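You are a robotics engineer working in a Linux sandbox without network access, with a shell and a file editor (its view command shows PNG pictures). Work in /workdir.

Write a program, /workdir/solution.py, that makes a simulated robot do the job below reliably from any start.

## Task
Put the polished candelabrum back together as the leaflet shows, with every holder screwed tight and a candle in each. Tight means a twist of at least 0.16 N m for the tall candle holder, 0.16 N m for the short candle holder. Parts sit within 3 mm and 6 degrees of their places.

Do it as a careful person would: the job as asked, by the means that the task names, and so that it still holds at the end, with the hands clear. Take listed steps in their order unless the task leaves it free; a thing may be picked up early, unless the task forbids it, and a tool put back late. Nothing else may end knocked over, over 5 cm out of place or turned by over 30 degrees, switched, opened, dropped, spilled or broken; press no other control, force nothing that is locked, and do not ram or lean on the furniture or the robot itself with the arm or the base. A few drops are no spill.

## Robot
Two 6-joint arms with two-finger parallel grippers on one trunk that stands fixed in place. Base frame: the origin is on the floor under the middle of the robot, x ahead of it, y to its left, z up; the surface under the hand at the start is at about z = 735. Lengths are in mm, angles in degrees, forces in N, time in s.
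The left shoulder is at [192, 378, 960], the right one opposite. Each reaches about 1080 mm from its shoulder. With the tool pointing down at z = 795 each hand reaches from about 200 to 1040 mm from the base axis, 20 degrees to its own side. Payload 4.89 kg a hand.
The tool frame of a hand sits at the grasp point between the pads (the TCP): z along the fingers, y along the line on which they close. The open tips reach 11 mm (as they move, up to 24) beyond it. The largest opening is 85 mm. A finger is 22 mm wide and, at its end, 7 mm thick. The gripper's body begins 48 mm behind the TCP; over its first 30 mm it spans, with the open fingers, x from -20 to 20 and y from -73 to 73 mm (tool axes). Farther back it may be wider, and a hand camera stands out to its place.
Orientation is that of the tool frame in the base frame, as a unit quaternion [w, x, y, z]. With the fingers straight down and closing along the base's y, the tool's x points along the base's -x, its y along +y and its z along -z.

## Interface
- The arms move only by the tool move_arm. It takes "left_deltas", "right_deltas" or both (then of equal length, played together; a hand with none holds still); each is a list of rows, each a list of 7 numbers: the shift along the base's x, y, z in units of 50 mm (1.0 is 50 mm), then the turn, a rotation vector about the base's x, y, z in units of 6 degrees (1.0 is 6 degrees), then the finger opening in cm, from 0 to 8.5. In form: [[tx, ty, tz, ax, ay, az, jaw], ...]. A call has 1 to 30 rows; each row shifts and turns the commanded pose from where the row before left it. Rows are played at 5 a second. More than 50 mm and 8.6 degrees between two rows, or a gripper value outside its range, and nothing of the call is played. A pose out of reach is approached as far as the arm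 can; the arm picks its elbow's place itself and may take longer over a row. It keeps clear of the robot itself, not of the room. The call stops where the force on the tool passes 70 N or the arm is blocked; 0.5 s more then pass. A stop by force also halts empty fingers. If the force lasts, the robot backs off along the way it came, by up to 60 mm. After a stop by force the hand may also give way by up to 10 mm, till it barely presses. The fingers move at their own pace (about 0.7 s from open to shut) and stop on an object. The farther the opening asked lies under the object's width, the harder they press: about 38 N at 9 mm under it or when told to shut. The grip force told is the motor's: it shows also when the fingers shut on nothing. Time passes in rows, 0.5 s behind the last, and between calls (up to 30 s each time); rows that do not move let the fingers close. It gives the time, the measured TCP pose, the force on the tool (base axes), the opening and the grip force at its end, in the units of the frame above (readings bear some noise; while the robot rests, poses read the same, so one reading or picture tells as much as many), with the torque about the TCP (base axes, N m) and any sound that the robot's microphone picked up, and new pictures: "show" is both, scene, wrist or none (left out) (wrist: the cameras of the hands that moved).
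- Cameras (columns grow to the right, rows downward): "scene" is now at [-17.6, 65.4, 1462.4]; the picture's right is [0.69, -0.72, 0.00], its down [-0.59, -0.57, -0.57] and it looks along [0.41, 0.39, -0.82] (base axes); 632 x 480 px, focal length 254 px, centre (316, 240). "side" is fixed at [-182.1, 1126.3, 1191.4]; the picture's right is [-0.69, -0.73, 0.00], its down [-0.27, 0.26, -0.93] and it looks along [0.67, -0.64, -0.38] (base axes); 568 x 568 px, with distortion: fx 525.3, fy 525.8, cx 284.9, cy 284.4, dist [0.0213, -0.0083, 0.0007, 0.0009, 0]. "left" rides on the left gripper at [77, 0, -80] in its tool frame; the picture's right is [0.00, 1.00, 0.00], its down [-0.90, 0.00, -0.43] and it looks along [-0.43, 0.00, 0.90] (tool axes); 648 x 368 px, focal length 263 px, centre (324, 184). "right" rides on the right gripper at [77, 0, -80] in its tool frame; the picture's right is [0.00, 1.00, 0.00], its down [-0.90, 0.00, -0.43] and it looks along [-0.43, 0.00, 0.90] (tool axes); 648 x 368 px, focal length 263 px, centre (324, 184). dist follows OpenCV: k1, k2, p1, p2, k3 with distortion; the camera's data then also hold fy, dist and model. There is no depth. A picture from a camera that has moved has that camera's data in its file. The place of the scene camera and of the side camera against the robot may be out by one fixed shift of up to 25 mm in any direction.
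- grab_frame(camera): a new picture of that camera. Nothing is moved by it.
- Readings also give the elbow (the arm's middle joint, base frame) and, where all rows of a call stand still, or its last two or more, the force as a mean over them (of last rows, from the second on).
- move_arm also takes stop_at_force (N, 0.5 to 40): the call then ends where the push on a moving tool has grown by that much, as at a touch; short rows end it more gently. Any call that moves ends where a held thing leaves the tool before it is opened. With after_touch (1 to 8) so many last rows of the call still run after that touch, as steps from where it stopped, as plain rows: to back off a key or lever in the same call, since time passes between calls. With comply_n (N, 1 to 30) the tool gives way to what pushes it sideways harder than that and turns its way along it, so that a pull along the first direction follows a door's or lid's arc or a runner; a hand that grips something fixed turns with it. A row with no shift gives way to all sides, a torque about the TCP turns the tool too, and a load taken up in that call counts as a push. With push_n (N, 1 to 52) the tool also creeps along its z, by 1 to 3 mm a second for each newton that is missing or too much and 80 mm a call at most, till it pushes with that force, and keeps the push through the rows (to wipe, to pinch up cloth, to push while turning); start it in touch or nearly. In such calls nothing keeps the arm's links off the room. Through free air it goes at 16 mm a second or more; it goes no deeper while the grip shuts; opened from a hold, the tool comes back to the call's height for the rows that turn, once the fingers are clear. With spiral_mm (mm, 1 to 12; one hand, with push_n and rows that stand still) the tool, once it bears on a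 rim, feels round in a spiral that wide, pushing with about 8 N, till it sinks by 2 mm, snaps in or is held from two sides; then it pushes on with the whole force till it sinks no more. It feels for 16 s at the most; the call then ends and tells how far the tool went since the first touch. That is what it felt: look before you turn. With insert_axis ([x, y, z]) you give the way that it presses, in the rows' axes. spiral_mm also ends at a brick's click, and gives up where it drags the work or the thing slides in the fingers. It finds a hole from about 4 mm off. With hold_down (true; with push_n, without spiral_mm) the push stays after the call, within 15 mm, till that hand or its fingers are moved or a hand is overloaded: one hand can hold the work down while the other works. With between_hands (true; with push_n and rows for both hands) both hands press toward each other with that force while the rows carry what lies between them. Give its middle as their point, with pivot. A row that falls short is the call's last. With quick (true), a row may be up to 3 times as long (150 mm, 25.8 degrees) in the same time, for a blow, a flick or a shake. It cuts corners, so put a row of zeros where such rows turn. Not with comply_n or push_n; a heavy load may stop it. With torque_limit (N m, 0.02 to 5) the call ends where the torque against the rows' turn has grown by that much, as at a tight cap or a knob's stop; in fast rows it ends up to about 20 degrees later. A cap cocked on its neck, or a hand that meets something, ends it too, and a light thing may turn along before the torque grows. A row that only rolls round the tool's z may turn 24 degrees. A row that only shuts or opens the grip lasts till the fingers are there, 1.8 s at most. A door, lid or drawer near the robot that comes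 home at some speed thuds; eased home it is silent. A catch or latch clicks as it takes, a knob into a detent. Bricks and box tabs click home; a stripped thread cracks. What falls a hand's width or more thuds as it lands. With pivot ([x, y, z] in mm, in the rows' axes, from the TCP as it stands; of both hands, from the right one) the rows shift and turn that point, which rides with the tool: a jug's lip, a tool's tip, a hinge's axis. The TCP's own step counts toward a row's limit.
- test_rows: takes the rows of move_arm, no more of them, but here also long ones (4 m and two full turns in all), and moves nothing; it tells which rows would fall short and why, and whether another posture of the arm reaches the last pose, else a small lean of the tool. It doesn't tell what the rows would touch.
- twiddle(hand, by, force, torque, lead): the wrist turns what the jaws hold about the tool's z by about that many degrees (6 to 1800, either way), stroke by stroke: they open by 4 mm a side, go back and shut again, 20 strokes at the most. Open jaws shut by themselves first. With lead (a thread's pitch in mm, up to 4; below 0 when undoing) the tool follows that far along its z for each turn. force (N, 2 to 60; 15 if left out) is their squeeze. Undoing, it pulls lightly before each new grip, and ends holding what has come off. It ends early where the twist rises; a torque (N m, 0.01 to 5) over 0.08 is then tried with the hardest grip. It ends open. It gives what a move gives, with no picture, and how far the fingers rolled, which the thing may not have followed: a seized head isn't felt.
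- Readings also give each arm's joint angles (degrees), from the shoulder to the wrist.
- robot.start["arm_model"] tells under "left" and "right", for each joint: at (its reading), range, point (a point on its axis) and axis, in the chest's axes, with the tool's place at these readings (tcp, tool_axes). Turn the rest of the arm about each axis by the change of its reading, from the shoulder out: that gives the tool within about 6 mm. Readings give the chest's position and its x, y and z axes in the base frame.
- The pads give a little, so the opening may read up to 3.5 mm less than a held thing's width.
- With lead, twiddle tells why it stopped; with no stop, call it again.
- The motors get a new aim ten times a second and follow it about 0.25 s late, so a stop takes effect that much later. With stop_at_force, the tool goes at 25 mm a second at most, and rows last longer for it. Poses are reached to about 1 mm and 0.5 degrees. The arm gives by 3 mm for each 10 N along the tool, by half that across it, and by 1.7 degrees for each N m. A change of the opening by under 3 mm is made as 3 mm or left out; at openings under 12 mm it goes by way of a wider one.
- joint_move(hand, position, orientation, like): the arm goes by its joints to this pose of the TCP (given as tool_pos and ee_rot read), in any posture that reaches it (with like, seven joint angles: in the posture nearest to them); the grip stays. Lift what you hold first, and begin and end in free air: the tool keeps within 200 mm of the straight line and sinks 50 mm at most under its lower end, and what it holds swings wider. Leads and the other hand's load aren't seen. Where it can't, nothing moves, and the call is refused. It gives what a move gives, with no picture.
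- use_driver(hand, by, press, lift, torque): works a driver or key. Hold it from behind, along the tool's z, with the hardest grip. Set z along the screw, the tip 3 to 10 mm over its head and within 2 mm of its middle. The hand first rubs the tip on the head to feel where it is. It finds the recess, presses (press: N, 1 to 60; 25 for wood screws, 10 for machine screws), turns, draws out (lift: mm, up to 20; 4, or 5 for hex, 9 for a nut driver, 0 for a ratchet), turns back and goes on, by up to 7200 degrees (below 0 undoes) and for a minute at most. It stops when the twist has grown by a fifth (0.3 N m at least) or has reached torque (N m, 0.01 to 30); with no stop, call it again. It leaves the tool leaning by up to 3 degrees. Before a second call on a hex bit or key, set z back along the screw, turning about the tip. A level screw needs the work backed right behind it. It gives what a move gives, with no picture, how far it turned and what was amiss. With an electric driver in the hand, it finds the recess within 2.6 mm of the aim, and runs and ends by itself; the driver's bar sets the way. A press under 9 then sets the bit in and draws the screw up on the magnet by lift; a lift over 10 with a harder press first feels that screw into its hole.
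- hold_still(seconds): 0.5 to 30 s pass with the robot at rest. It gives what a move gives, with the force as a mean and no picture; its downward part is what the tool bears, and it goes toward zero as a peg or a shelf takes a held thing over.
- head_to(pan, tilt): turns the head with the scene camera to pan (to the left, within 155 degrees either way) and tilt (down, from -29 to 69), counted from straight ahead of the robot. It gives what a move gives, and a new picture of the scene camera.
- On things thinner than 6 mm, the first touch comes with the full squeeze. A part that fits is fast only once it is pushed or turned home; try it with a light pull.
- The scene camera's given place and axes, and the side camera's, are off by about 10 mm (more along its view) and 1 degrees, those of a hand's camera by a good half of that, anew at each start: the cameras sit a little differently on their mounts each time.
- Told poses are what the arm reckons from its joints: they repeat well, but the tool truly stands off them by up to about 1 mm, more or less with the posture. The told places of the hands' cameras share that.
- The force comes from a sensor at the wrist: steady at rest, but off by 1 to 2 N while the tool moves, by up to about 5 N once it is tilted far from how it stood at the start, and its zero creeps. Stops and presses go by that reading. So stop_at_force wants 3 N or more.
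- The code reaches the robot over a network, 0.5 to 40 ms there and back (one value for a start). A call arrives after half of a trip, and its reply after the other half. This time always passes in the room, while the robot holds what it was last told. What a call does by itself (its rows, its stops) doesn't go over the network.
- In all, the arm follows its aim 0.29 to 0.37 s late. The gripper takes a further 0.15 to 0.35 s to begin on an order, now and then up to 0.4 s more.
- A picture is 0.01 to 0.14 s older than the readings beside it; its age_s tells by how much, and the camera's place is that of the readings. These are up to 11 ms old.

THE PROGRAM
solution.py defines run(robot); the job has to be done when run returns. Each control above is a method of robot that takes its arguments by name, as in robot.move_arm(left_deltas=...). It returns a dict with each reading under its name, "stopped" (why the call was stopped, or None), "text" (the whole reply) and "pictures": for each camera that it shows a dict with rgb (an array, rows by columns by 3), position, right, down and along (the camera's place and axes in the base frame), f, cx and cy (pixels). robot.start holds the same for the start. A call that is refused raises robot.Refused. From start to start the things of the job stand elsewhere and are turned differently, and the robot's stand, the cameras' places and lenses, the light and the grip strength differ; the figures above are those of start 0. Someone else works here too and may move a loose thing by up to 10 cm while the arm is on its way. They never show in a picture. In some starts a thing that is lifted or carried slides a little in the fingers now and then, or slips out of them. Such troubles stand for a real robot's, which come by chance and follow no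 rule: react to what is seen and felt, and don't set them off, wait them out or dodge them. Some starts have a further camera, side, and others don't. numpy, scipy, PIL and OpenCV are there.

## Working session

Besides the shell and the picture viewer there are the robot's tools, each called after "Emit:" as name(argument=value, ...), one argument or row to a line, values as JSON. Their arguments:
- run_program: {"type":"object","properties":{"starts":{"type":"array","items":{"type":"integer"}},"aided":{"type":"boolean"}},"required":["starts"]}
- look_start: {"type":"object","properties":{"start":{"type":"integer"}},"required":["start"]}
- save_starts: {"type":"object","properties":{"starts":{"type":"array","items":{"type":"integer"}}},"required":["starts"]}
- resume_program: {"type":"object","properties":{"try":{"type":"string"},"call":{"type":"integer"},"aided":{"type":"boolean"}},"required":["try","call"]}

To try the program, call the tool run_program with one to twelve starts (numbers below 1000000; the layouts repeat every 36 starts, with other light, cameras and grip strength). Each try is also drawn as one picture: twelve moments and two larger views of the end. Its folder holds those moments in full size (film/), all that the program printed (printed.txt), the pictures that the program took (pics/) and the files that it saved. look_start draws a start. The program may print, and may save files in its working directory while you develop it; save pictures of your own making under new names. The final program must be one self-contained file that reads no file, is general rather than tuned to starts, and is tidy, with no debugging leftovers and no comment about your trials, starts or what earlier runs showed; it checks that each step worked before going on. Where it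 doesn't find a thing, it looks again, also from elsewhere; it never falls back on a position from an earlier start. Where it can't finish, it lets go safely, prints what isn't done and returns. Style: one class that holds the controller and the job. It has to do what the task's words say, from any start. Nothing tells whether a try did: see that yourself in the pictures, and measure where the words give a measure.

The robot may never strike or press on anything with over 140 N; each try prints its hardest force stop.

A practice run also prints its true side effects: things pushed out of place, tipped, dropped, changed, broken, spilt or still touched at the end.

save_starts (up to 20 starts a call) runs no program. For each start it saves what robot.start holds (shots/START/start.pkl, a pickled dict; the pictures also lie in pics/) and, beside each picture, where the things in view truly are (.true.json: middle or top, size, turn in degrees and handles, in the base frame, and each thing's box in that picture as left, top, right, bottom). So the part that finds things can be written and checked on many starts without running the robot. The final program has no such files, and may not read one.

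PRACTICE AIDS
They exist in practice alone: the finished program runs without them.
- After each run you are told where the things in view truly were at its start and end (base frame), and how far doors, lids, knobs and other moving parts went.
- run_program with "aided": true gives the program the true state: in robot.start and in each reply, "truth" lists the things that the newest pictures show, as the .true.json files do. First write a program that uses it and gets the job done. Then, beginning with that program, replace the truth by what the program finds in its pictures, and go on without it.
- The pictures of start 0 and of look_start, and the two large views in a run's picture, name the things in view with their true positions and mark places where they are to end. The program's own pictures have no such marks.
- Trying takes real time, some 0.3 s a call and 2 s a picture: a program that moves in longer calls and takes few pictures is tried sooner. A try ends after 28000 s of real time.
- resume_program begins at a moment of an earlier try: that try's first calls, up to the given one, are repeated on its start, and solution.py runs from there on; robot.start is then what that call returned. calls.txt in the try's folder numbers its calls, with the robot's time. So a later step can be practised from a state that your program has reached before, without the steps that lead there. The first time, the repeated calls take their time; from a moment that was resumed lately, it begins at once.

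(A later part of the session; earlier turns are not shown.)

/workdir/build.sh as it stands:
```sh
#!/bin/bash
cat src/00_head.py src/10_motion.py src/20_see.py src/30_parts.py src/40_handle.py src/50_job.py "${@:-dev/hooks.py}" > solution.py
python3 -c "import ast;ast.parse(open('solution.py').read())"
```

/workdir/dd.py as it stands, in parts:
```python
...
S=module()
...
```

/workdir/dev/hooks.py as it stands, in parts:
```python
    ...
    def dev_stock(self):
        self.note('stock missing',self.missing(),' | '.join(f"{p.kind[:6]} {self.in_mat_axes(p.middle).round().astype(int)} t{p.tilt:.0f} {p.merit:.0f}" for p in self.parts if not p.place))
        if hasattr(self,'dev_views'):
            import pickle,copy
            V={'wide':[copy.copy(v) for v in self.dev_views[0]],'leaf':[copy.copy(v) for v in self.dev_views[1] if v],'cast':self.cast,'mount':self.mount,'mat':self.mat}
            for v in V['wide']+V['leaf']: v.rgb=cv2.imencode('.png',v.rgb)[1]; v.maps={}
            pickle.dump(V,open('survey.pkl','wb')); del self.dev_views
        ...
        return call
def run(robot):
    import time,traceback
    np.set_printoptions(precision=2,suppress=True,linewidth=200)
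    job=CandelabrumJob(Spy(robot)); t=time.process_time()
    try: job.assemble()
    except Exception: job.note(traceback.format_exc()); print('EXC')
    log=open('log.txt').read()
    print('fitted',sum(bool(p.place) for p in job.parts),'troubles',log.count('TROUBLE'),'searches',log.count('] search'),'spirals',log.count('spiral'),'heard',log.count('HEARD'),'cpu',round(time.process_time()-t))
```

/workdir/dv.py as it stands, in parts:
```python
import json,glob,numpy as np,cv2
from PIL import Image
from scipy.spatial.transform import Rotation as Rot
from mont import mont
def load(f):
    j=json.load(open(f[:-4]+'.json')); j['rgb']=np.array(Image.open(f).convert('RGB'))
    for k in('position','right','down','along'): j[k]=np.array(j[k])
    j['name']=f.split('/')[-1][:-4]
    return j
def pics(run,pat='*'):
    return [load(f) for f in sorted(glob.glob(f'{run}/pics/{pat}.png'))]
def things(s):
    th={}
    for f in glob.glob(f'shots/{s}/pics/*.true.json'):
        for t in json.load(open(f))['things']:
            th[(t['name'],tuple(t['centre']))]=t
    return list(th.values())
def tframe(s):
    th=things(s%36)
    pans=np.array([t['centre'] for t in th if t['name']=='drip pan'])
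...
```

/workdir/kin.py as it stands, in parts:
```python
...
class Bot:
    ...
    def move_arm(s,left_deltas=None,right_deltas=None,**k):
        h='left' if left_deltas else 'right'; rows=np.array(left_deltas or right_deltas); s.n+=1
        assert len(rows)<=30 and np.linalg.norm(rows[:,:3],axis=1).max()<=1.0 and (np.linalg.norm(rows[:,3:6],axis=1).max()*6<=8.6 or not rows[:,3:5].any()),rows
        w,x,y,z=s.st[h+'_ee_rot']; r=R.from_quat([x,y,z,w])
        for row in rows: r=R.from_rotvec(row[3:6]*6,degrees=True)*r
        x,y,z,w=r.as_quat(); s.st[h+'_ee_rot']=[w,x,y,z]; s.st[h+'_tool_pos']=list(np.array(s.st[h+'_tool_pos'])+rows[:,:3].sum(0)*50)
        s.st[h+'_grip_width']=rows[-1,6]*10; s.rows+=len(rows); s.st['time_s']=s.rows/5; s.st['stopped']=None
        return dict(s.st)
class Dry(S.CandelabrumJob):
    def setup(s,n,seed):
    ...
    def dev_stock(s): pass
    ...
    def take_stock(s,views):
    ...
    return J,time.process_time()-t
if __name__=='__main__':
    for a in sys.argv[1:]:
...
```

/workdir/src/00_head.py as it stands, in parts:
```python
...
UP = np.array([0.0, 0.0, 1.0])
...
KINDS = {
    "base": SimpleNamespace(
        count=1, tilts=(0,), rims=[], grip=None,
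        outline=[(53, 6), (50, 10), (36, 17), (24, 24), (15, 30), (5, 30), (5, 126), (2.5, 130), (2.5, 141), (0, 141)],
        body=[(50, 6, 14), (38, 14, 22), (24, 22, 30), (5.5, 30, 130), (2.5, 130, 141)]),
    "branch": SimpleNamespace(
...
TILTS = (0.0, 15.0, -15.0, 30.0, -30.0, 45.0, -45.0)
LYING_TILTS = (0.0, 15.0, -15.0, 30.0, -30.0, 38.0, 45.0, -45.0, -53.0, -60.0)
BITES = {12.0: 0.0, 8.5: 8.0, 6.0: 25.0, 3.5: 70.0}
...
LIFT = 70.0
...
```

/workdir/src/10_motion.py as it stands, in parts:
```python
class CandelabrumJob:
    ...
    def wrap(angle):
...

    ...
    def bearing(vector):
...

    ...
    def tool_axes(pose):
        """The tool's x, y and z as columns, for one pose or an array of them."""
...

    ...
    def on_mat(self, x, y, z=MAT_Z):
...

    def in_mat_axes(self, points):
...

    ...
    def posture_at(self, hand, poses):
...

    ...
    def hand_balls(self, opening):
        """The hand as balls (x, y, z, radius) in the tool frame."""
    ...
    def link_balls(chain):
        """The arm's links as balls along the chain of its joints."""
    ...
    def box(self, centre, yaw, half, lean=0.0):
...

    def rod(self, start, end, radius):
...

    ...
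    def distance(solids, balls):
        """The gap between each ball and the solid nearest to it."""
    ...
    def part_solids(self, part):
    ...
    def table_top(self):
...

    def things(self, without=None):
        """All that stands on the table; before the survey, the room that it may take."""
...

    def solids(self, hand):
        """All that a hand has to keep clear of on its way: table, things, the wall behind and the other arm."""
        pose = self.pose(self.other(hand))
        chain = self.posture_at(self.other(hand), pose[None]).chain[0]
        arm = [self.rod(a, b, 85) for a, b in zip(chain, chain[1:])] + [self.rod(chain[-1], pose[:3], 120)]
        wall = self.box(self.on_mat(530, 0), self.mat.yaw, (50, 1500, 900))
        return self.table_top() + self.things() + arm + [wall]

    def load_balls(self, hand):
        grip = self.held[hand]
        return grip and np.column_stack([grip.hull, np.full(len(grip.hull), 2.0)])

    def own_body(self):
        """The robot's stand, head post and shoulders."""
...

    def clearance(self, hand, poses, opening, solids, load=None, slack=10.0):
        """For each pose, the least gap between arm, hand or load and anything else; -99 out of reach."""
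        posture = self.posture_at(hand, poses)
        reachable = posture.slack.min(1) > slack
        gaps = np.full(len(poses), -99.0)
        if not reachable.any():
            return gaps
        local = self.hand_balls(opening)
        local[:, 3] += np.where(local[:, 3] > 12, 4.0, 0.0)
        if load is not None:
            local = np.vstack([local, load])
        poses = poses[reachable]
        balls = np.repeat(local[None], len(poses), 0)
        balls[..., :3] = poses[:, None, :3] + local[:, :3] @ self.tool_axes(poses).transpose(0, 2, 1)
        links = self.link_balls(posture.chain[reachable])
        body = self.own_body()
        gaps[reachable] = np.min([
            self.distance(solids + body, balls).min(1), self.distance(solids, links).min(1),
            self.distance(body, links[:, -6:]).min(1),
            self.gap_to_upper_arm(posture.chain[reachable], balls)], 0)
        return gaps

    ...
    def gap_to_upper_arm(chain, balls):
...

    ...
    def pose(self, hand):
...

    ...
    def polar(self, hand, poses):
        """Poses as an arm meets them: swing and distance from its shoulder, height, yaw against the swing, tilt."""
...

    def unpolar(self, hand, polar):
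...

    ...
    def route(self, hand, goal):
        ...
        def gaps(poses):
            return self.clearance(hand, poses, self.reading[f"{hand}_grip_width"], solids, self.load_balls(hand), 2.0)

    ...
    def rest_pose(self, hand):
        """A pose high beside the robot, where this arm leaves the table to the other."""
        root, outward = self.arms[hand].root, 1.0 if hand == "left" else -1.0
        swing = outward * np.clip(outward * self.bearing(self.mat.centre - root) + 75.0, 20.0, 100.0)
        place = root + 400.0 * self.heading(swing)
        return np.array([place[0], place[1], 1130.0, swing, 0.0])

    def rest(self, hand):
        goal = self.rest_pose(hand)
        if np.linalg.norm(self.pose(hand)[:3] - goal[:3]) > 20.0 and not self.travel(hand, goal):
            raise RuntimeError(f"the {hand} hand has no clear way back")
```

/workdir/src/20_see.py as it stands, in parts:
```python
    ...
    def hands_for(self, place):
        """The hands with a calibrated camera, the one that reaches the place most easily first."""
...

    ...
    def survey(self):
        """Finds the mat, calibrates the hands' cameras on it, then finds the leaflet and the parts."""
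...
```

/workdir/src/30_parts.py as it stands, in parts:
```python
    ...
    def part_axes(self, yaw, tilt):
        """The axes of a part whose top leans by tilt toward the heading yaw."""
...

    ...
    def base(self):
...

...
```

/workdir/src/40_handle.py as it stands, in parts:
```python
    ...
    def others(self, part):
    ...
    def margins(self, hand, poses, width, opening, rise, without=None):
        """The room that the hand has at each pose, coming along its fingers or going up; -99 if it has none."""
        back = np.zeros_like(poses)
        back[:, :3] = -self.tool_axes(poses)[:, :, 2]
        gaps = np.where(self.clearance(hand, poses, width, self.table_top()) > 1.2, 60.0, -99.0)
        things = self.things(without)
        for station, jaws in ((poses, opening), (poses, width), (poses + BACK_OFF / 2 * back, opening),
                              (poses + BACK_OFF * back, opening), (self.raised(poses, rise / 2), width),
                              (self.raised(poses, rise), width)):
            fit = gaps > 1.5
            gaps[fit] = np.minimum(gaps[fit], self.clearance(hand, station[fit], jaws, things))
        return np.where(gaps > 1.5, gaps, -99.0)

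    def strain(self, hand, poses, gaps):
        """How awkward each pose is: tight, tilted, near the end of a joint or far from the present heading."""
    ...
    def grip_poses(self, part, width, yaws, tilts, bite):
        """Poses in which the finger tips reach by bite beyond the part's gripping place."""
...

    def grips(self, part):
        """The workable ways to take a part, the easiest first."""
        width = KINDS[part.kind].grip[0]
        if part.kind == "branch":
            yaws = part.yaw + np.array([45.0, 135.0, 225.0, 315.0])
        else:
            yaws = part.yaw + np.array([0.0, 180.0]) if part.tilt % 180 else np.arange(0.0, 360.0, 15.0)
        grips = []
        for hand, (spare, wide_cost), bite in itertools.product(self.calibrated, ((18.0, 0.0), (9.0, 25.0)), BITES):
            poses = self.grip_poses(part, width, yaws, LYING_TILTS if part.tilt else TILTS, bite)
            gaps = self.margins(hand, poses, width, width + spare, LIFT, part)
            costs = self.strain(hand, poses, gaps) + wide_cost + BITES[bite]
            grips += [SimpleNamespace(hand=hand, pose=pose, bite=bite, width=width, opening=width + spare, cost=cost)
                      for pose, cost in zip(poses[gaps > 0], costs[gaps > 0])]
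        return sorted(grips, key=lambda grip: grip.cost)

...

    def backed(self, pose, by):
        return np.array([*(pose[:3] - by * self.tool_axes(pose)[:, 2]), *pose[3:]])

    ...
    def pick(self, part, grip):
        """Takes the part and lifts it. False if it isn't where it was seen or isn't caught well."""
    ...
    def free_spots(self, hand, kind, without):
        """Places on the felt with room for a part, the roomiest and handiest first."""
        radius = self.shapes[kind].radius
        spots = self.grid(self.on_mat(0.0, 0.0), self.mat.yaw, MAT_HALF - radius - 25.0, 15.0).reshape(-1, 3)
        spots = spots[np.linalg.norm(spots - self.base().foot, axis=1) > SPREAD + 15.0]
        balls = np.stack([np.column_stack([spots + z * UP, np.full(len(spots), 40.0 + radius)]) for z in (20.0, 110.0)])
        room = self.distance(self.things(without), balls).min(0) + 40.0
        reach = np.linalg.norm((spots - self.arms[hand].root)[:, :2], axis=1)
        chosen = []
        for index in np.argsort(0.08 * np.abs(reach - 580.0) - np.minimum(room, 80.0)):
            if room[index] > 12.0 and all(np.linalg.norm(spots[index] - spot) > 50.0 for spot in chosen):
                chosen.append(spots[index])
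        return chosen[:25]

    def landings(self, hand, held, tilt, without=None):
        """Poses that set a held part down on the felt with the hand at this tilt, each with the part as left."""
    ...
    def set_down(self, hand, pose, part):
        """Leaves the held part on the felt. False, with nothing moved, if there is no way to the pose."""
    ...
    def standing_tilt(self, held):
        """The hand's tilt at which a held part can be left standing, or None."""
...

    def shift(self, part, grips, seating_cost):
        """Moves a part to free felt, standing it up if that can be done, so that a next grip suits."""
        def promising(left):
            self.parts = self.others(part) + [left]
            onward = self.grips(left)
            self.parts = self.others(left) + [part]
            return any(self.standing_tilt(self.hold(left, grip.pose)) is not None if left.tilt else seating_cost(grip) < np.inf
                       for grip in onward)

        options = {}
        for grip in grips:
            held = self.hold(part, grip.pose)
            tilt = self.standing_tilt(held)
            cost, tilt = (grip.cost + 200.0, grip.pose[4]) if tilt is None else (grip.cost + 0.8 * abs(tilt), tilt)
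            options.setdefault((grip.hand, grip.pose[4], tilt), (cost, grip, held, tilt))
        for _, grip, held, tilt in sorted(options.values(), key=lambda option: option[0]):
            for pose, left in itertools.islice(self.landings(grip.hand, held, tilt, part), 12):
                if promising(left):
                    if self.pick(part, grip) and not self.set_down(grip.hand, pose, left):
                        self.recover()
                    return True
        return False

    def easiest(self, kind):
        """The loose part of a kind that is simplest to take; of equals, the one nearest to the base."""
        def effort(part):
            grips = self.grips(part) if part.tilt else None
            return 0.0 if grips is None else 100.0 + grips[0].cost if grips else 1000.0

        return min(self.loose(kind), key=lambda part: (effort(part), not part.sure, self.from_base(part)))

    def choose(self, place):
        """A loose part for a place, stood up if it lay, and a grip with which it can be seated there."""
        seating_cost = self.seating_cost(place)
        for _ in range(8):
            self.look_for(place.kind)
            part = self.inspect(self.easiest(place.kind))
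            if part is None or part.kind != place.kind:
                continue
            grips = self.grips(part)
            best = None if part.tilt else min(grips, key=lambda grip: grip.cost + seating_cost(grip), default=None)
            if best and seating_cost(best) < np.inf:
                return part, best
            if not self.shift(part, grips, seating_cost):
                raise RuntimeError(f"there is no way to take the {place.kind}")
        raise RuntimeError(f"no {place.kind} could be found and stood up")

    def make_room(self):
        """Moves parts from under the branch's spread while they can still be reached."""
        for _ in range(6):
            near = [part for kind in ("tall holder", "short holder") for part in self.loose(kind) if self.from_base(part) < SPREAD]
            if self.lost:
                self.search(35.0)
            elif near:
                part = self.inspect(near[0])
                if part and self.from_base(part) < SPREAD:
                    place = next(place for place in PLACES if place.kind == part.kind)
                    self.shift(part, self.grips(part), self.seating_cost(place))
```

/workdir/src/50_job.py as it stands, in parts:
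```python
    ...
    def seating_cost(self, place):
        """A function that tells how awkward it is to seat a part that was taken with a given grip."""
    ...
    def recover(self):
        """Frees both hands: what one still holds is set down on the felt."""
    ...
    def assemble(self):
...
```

```bash
cd /workdir && cat v/k1.txt | cut -c1-300; cat > t23.py <<'E'
from kin import *
def parts(J,hand,poses,load=None):
    """which solid is nearest"""
    op=J.reading[hand+'_grip_width']; out={}
    sol=J.solids(hand); names=['table','mat']+[f'th{i}' for i in range(len(J.things()))]+[f'arm{i}' for i in range(6)]+['wall']
    P=J.posture_at(hand,poses); links=J.link_balls(P.chain); local=J.hand_balls(op)
    balls=np.repeat(local[None],len(poses),0); balls[...,:3]=poses[:,None,:3]+local[:,:3]@J.tool_axes(poses).transpose(0,2,1)
    for n,s in list(zip(names,sol))+[(f'body{i}',s) for i,s in enumerate(J.own_body())]:
        a=J.distance([s],balls).min(1); l=J.distance([s],links if not n.startswith('body') else links[:,-6:])
        if min(a.min(),l.min())<22: print('  ',n,'hand',a.round(),'links',l.min(1).round(),l.argmin(1))
    print('   upper',J.gap_to_upper_arm(P.chain,balls).round(),'slack',P.slack.round())
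if __name__=='__main__':
  for n in (17,31):
    J=Dry(Bot(n)); J.setup(n,0); J.mat=J.tm
    for h in S.HANDS:
        e=np.array([J.pose(h),J.rest_pose(h)]); print(n,h,e); parts(J,h,e)
E
python3 t23.py
```

```text
17 fitted 0 cal [] picks 0 maxcost 0 looks 0 none 0 noroute 1 t 0 cpu 1 ['EXC Traceback (most recent call last):\n  File "/workdir/kin.py", line 71, in dry\n    try: J.assemble()\n         ~~~~~~~~~~^^\n  File "/workdir/solution.py", line 1633, in assemble\n    self.take_stock(self.survey())\n      
1 fitted 17 cal ['left', 'right'] picks 23 maxcost 52 looks 99 none 0 noroute 0 t 731 cpu 108 []
17 left [[ 393.4   513.5  1078.8     0.      0.  ]
 [ 132.5   813.27 1130.     79.56    0.  ]]
   th2 hand [60. 60.] links [54. 21.] [0 0]
   upper [233. 273.] slack [[132.  71.  46. 160.  75. 137.]
 [ 71.  79.  59. 156.  75. 155.]]
17 right [[ 473.4    32.5  1000.5     0.      0.  ]
 [ 435.88 -556.91 1130.    -20.      0.  ]]
   upper [375. 273.] slack [[135.  95.  73. 165.  75. 140.]
 [130.  79.  59. 156.  75. 155.]]
31 left [[ 414.3   532.1   995.6     0.      0.  ]
 [  75.59  819.6  1130.     87.78    0.  ]]
   upper [221. 273.] slack [[131.  78.  38. 164.  75. 136.]
 [ 63.  79.  59. 156.  75. 155.]]
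31 right [[ 559.6    18.6  1062.9     0.      0.  ]
 [ 435.98 -556.91 1130.    -20.      0.  ]]
   upper [369. 273.] slack [[140.  90.  68. 163.  75. 145.]
 [130.  79.  59. 156.  75. 155.]]
```

```bash
cd /workdir && cat > ed.py <<'E'
def sub(f,a,b):
    s=open(f).read(); assert s.count(a)==1,(f,a,s.count(a)); open(f,'w').write(s.replace(a,b))
def cut(f,a,b,new):
    s=open(f).read(); i=s.index(a); j=s.index(b,i) if b else len(s); open(f,'w').write(s[:i]+new+s[j:])
H,M,E,P,D,J=('src/'+n+'.py' for n in('00_head','10_motion','20_see','30_parts','40_handle','50_job'))
E
python3 - <<'E'
from ed import *
sub(M,'''load=None, slack=10.0):
        """For each pose, the least gap between arm, hand or load and anything else; -99 out of reach."""''','''load=None, slack=10.0, steady=0.0):
        """For each pose, the least gap between arm, hand or load and anything else; -99 out of reach.

        The joints keep slack degrees from their ends. The shoulder, which can't stray, gets steady mm of credit.
        """''')
sub(M,'''        body = self.own_body()
''','''        links[:, 0, 3] -= steady
        body = self.own_body()
''')
sub(M,'self.load_balls(hand), 2.0)','self.load_balls(hand), 2.0, 14.0)')
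cut(M,'        swing = outward * np.clip','    def rest(self','''        farthest = np.clip(outward * self.bearing(self.mat.centre - root) + 75.0, 20.0, 100.0)
        swings = outward * (farthest - np.arange(0.0, 61.0, 10.0))
        poses = self.unpolar(hand, np.array([(swing, 400.0, 1130.0, 0.0, 0.0) for swing in swings]))
        return poses[np.minimum(self.clearance(hand, poses, 85.0, self.things()), 30.0).argmax()]

''')
E
./build.sh; python3 -c "
from kin import *
J=Dry(Bot(17)); print(J.arms['left'])"; export OMP_NUM_THREADS=1 OPENBLAS_NUM_THREADS=1; (python3 kin.py 17 0 14 27 > v/k1.txt 2>&1 &) ; python3 kin.py 31 12 4 33; sleep 20; cat v/k1.txt
```

```text
namespace(root=array([ 60. , 419.9, 960. ]), tool=np.float64(242.13000932917532), knuckle=np.float64(99.98150036000898), upper=np.float64(424.980075879151), fore=np.float64(391.9669892910458), offsets=array([-138.01,   -7.06, -133.96]), side=np.float64(1.0), bend=np.float64(1.0), flip=np.float64(-1.0), senses=array([-1.,  1.,  1., -1.,  1., -1.]), limits=array([[-170.,  170.],
       [ -95.,  112.],
       [   2.,  164.],
       [ -66.,  273.],
       [-170.,  170.],
       [-175.,  175.]]), zeros=array([  89.99,   -0.01,    0.01,   90.  ,  180.  , -180.  ]))
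31 fitted 0 cal ['left', 'right'] picks 0 maxcost 0 looks 39 none 0 noroute 25 t 202 cpu 26 ['TROUBLE there is no way to the column', 'TROUBLE there is no way to the column']
12 fitted 3 cal ['left', 'right'] picks 4 maxcost 54 looks 43 none 0 noroute 0 t 269 cpu 17 ['TROUBLE there is no way to take the tall holder', 'TROUBLE there is no way to take the tall holder']
4 fitted 2 cal ['left', 'right'] picks 4 maxcost 33 looks 31 none 0 noroute 5 t 183 cpu 27 ['TROUBLE the left hand has no clear way back', 'TROUBLE the left hand has no clear way back']
33 fitted 3 cal ['left', 'right'] picks 5 maxcost 143 looks 45 none 0 noroute 5 t 283 cpu 44 ['TROUBLE there is no way to the tall holder', 'TROUBLE there is no way to the tall holder']
17 fitted 17 cal ['left', 'right'] picks 21 maxcost 68 looks 95 none 0 noroute 0 t 597 cpu 91 []
0 fitted 0 cal ['left', 'right'] picks 0 maxcost 0 looks 39 none 0 noroute 5 t 190 cpu 17 ['TROUBLE there is no way to the column', 'TROUBLE there is no way to the column']
14 fitted 1 cal ['left', 'right'] picks 1 maxcost 25 looks 33 none 0 noroute 3 t 125 cpu 9 ['TROUBLE there is no way to take the collar', 'TROUBLE there is no way to take the collar']
```

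```bash
cd /workdir && cat > t28.py <<'E'
from kin import *
from t23 import parts
class Stop(BaseException): pass
class D2(Dry):
    def note(s,*a):
        super().note(*a)
        if a[0]=='TROUBLE': raise Stop
    def route(s,h,g):
        v=super().route(h,g)
        if v is None: s.bad=(h,g,s.pose(h))
        return v
    def shift(s,part,grips,c):
        s.shifted=(part,grips,c); return super().shift(part,grips,c)
def first(n,seed=0):
    J=D2(Bot(n)); J.setup(n,seed)
    try: J.assemble()
    except Stop: pass
    return J
def names(J):
    L=['leaflet']+['peg']*len(J.pegs)+['rack']+[p.kind for p in J.parts for _ in J.part_solids(p)]; return L
if __name__=='__main__':
  for a in sys.argv[1:]:
    J=first(*map(int,a.split(':'))); print('=======',a,J.log[-1],'mat',J.mat.centre.round(),round(J.mat.yaw))
    if 'take' in J.log[-1]:
        p,g,c=J.shifted; print(p.kind,J.in_mat_axes(p.middle).round(),p.middle.round(),'tilt',p.tilt,'yaw',round(p.yaw),'grips',len(g),sorted({(x.hand,x.pose[4]) for x in g}))
    else:
        h,g,st=J.bad; e=np.array([st,g]); print(h,e,J.polar(h,e)); parts(J,h,e); N=names(J)
        print({i:n for i,n in enumerate(N) if i==0 or N[i-1]!=n})
E
export OMP_NUM_THREADS=1 OPENBLAS_NUM_THREADS=1; cat v/k1.txt | tail -1; (python3 t28.py 31 0 14 12 > v/k1.txt 2>&1 &) ; python3 t28.py 4 33; sleep 3; cat v/k1.txt
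```

```text
14 fitted 1 cal ['left', 'right'] picks 1 maxcost 25 looks 33 none 0 noroute 3 t 125 cpu 9 ['TROUBLE there is no way to take the collar', 'TROUBLE there is no way to take the collar']
======= 4 TROUBLE the left hand has no clear way back mat [811. -37.   0.] -45
left [[ 510.05 -336.04  813.66 -150.    -57.  ]
 [ 349.29  696.04 1130.     43.68    0.  ]] [[ -59.23  879.68  813.66  -90.77  -57.  ]
 [  43.68  400.   1130.      0.      0.  ]]
   arm0 hand [60. 60.] links [-34.  60.] [17  0]
   upper [384. 273.] slack [[106.  36.  22. 166.  18.  92.]
 [107.  79.  59. 156.  75. 155.]]
{0: 'leaflet', 1: 'peg', 5: 'rack', 6: 'base', 12: 'branch', 33: 'pan', 37: 'candle', 42: 'short holder', 48: 'column', 53: 'collar', 56: 'tall holder', 58: 'short holder'}
======= 33 TROUBLE there is no way to the tall holder mat [ 705. -143.    0.] -45
left [[ 392.13  642.92 1130.     33.87   -0.  ]
 [ 340.45 -319.32  828.11  390.     30.  ]] [[  33.87  400.   1130.      0.     -0.  ]
 [ -69.23  790.73  828.11   99.23   30.  ]]
   arm0 hand [ 60. -64.] links [  60. -100.] [ 0 19]
   upper [273. 387.] slack [[117.  79.  59. 156.  75. 155.]
 [102.  57.  51. 164.  45.  76.]]
{0: 'leaflet', 1: 'peg', 5: 'rack', 6: 'base', 12: 'pan', 16: 'candle', 21: 'short holder', 27: 'column', 32: 'collar', 35: 'short holder', 37: 'branch', 58: 'tall holder'}
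======= 31 TROUBLE there is no way to the column mat [400. 497.   0.] 0
right [[ 435.98 -556.91 1130.    -20.     -0.  ]
 [ 402.19  364.    849.49    0.     30.  ]] [[ -20.    400.   1130.     -0.     -0.  ]
 [  66.43  855.47  849.49  -66.43   30.  ]]
   arm0 hand [60. -2.] links [ 60. -35.] [ 0 20]
   upper [273. 383.] slack [[130.  79.  59. 156.  75. 155.]
 [105.  56.  52. 144.  48. 114.]]
{0: 'leaflet', 1: 'peg', 5: 'rack', 6: 'base', 12: 'column', 17: 'collar', 20: 'branch', 41: 'pan', 45: 'candle', 50: 'tall holder', 52: 'short holder'}
======= 0 TROUBLE there is no way to the column mat [450. 447.   0.] 0
right [[437.46 427.18 915.71 -57.84 -19.5 ]
 [283.26 486.26 849.49  45.    30.  ]] [[  65.98  927.51  915.71 -123.82  -19.5 ]
 [  76.15  933.38  849.49  -31.15   30.  ]]
   arm0 hand [  60. -114.] links [  60. -127.] [ 0 20]
   body2 hand [60. 35.] links [60. 12.] [0 4]
   upper [386. 378.] slack [[117.  47.  20. 165.  57.  63.]
 [ 99.  51.  45. 133.  62. 152.]]
{0: 'leaflet', 1: 'peg', 5: 'rack', 6: 'base', 12: 'column', 17: 'collar', 20: 'branch', 41: 'pan', 45: 'candle', 50: 'tall holder', 52: 'short holder'}
======= 14 TROUBLE there is no way to take the collar mat [450. 447.   0.] 0
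collar [-174.  -15.  750.] [276. 432. 750.] tilt 22 yaw 231 grips 8 [('right', np.float64(-15.0)), ('right', np.float64(0.0)), ('right', np.float64(15.0))]
======= 12 TROUBLE there is no way to take the tall holder mat [811. -37.   0.] -45
tall holder [217.  83. 749.] [1023. -132.  749.] tilt 81 yaw 150 grips 0 []
```

```bash
cd /workdir && python3 - <<'E'
from ed import *
cut(M,'    def solids(self, hand)','    def load_balls','''    def arm_solids(self, hand, pose):
        chain = self.posture_at(hand, pose[None]).chain[0]
        return [self.rod(a, b, 72) for a, b in zip(chain, chain[1:])] + [
            self.rod(chain[0] - 72 * UP, chain[0] + 72 * UP, 68), self.rod(chain[-1], pose[:3], 120)]

    def solids(self, hand):
        """All that a hand has to keep clear of on its way: table, things, the wall behind and the other arm."""
        wall, other = self.box(self.on_mat(530, 0), self.mat.yaw, (50, 1500, 900)), self.other(hand)
        return self.table_top() + self.things() + [wall] + self.arm_solids(other, self.pose(other))

''')
sub(D,'''        things = self.things(without)
        for station''','''        things = self.things(without) + self.arm_solids(self.other(hand), self.rest_pose(self.other(hand)))
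        for station''')
cut(D,'    def grips(self, part)','    def backed','''    def grips(self, part, askew=0.0):
        """The workable ways to take a part, the easiest first. Jaws set askew turn a lying part as they close."""
        width = KINDS[part.kind].grip[0]
        if part.kind == "branch":
            yaws = part.yaw + np.array([45.0, 135.0, 225.0, 315.0])
        elif part.tilt % 180:
            yaws = part.yaw + np.unique([-askew, askew, 180.0 - askew, 180.0 + askew])
        else:
            yaws = np.arange(0.0, 360.0, 15.0)
        span = (width + 22.0 * np.sin(np.radians(askew))) / np.cos(np.radians(askew))
        grips = []
        for hand, (spare, wide_cost), bite in itertools.product(self.calibrated, ((18.0, 0.0), (9.0, 25.0)), BITES):
            poses, opening = self.grip_poses(part, width, yaws, LYING_TILTS if part.tilt else TILTS, bite), min(span + spare, 85.0)
            gaps = self.margins(hand, poses, width, opening, LIFT, part)
            costs = self.strain(hand, poses, gaps) + wide_cost + BITES[bite]
            grips += [SimpleNamespace(hand=hand, pose=pose, bite=bite, width=width, opening=opening, cost=cost)
                      for pose, cost in zip(poses[gaps > 0], costs[gaps > 0])]
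        return sorted(grips, key=lambda grip: grip.cost)

    def hold(self, part, pose):
        """How a part sits in a hand that closes on it at this pose, and the hand's tilt that stands it up."""
        (width, height), axes = KINDS[part.kind].grip, self.tool_axes(pose)
        lean = part.tilt if abs(self.wrap(part.yaw - pose[3])) < 90.0 else -part.tilt
        own_axes = axes.T @ (self.part_axes(pose[3], lean) if part.tilt else part.axes)
        foot = (part.foot + height * part.axes[:, 2] - pose[:3]) @ axes * [1, 0, 1] - height * own_axes[:, 2]
        return SimpleNamespace(kind=part.kind, foot=foot, axes=own_axes, tilt=part.tilt, upright=self.wrap(pose[4] + lean),
                               hull=foot + self.shapes[part.kind].hull @ own_axes.T, width=width)

''')
sub(D,'''        reach = np.linalg.norm((spots - self.arms[hand].root)[:, :2], axis=1)
        chosen = []
        for index in np.argsort(0.08 * np.abs(reach - 580.0) - np.minimum(room, 80.0)):''','''        unhandy = sum(np.maximum(np.abs(np.linalg.norm((spots - self.arms[user].root)[:, :2], axis=1) - 580.0), 120.0)
                      for user in (hand, self.hands_for(self.base().foot)[0]))
        chosen = []
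        for index in np.argsort(0.12 * unhandy - np.minimum(room, 80.0)):''')
cut(D,'    def shift(self','    def easiest','''    def shifts(self, part, grips):
        """Ways to move a part to free felt, as grip, landing and the part as left; those that stand it up first."""
        options = {}
        for grip in grips:
            held = self.hold(part, grip.pose)
            tilt = self.standing_tilt(held)
            cost, tilt = (grip.cost + 200.0, grip.pose[4]) if tilt is None else (grip.cost + 0.8 * abs(tilt), tilt)
            options.setdefault((grip.hand, grip.pose[4], tilt), (cost, grip, held, tilt))
        for _, grip, held, tilt in sorted(options.values(), key=lambda option: option[0]):
            for pose, left in itertools.islice(self.landings(grip.hand, held, tilt, part), 8):
                yield grip, pose, left

    def shift(self, part, seating_cost):
        """Moves a part to where a next grip can stand it up or seat it. False if there is no way to."""
        def promising(left):
            self.parts = self.others(part) + [left]
            onward = self.grips(left)
            self.parts = self.others(left) + [part]
            return any(self.standing_tilt(self.hold(left, grip.pose)) is not None if left.tilt else seating_cost(grip) < np.inf
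                       for grip in onward)

        for askew in (0.0, 20.0, 40.0) if part.tilt % 180 else (0.0,):
            for grip, pose, left in itertools.islice(self.shifts(part, self.grips(part, askew)), 30):
                if promising(left):
                    if self.pick(part, grip) and not self.set_down(grip.hand, pose, left):
                        self.recover()
                    return True
        return False

''')
sub(D,'''            grips = self.grips(part)
            best = None if part.tilt else min(grips, key''','''            best = None if part.tilt else min(self.grips(part), key''')
sub(D,'self.shift(part, grips, seating_cost)','self.shift(part, seating_cost)')
sub(D,'self.shift(part, self.grips(part), self.seating_cost(place))','self.shift(part, self.seating_cost(place))')
sub('dev/hooks.py',"'mat':self.mat}","'mat':self.mat,'leaflet':self.leaflet,'parts':self.parts}")
sub('dev/hooks.py',"    try: job.assemble()","    try: job.assemble() if not ONLY else (job.take_stock(job.survey()),job.dev_stock())")
sub('dev/hooks.py',"def run(robot):","ONLY=False\ndef run(robot):")
sub('t28.py',"def shift(s,part,grips,c):\n        s.shifted=(part,grips,c); return super().shift(part,grips,c)","def shift(s,part,c):\n        s.shifted=(part,s.grips(part),c); return super().shift(part,c)")
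sub('t23.py',"[f'arm{i}' for i in range(6)]+['wall']","['wall']+[f'arm{i}' for i in range(7)]")
E
./build.sh; export OMP_NUM_THREADS=1 OPENBLAS_NUM_THREADS=1; (python3 kin.py 0 14 33 > v/k1.txt 2>&1 &) ; python3 kin.py 31 12 4; sleep 30; cat v/k1.txt
```

```text
31 fitted 17 cal ['left', 'right'] picks 22 maxcost 147 looks 97 none 0 noroute 3 t 646 cpu 96 []
Still running in the background as job /tmp/bash_jobs.1000/0eab4665c4cd (pid 5175).
```

```bash
cd /workdir; cat /tmp/bash_jobs.1000/0eab4665c4cd/stdout; cat /tmp/bash_jobs.1000/0eab4665c4cd/rc; cat v/k1.txt; ps aux | grep kin.py | head; wc -l src/*.py dev/hooks.py
```

```text
31 fitted 17 cal ['left', 'right'] picks 22 maxcost 147 looks 97 none 0 noroute 3 t 646 cpu 96 []
0 fitted 17 cal ['left', 'right'] picks 20 maxcost 61 looks 93 none 0 noroute 0 t 598 cpu 96 []
14 fitted 1 cal ['left', 'right'] picks 1 maxcost 25 looks 33 none 0 noroute 0 t 120 cpu 10 ['TROUBLE there is no way to take the collar', 'TROUBLE there is no way to take the collar']
33 fitted 17 cal ['left', 'right'] picks 21 maxcost 143 looks 95 none 0 noroute 4 t 690 cpu 99 []
agent     5206  0.0  0.0   4320  2640 ?        S    21:30   0:00 grep kin.py
   99 src/00_head.py
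  416 src/10_motion.py
  312 src/20_see.py
  353 src/30_parts.py
  279 src/40_handle.py
  207 src/50_job.py
   50 dev/hooks.py
 1716 totalcat: /tmp/bash_jobs.1000/0eab4665c4cd/rc: No such file or directory
```

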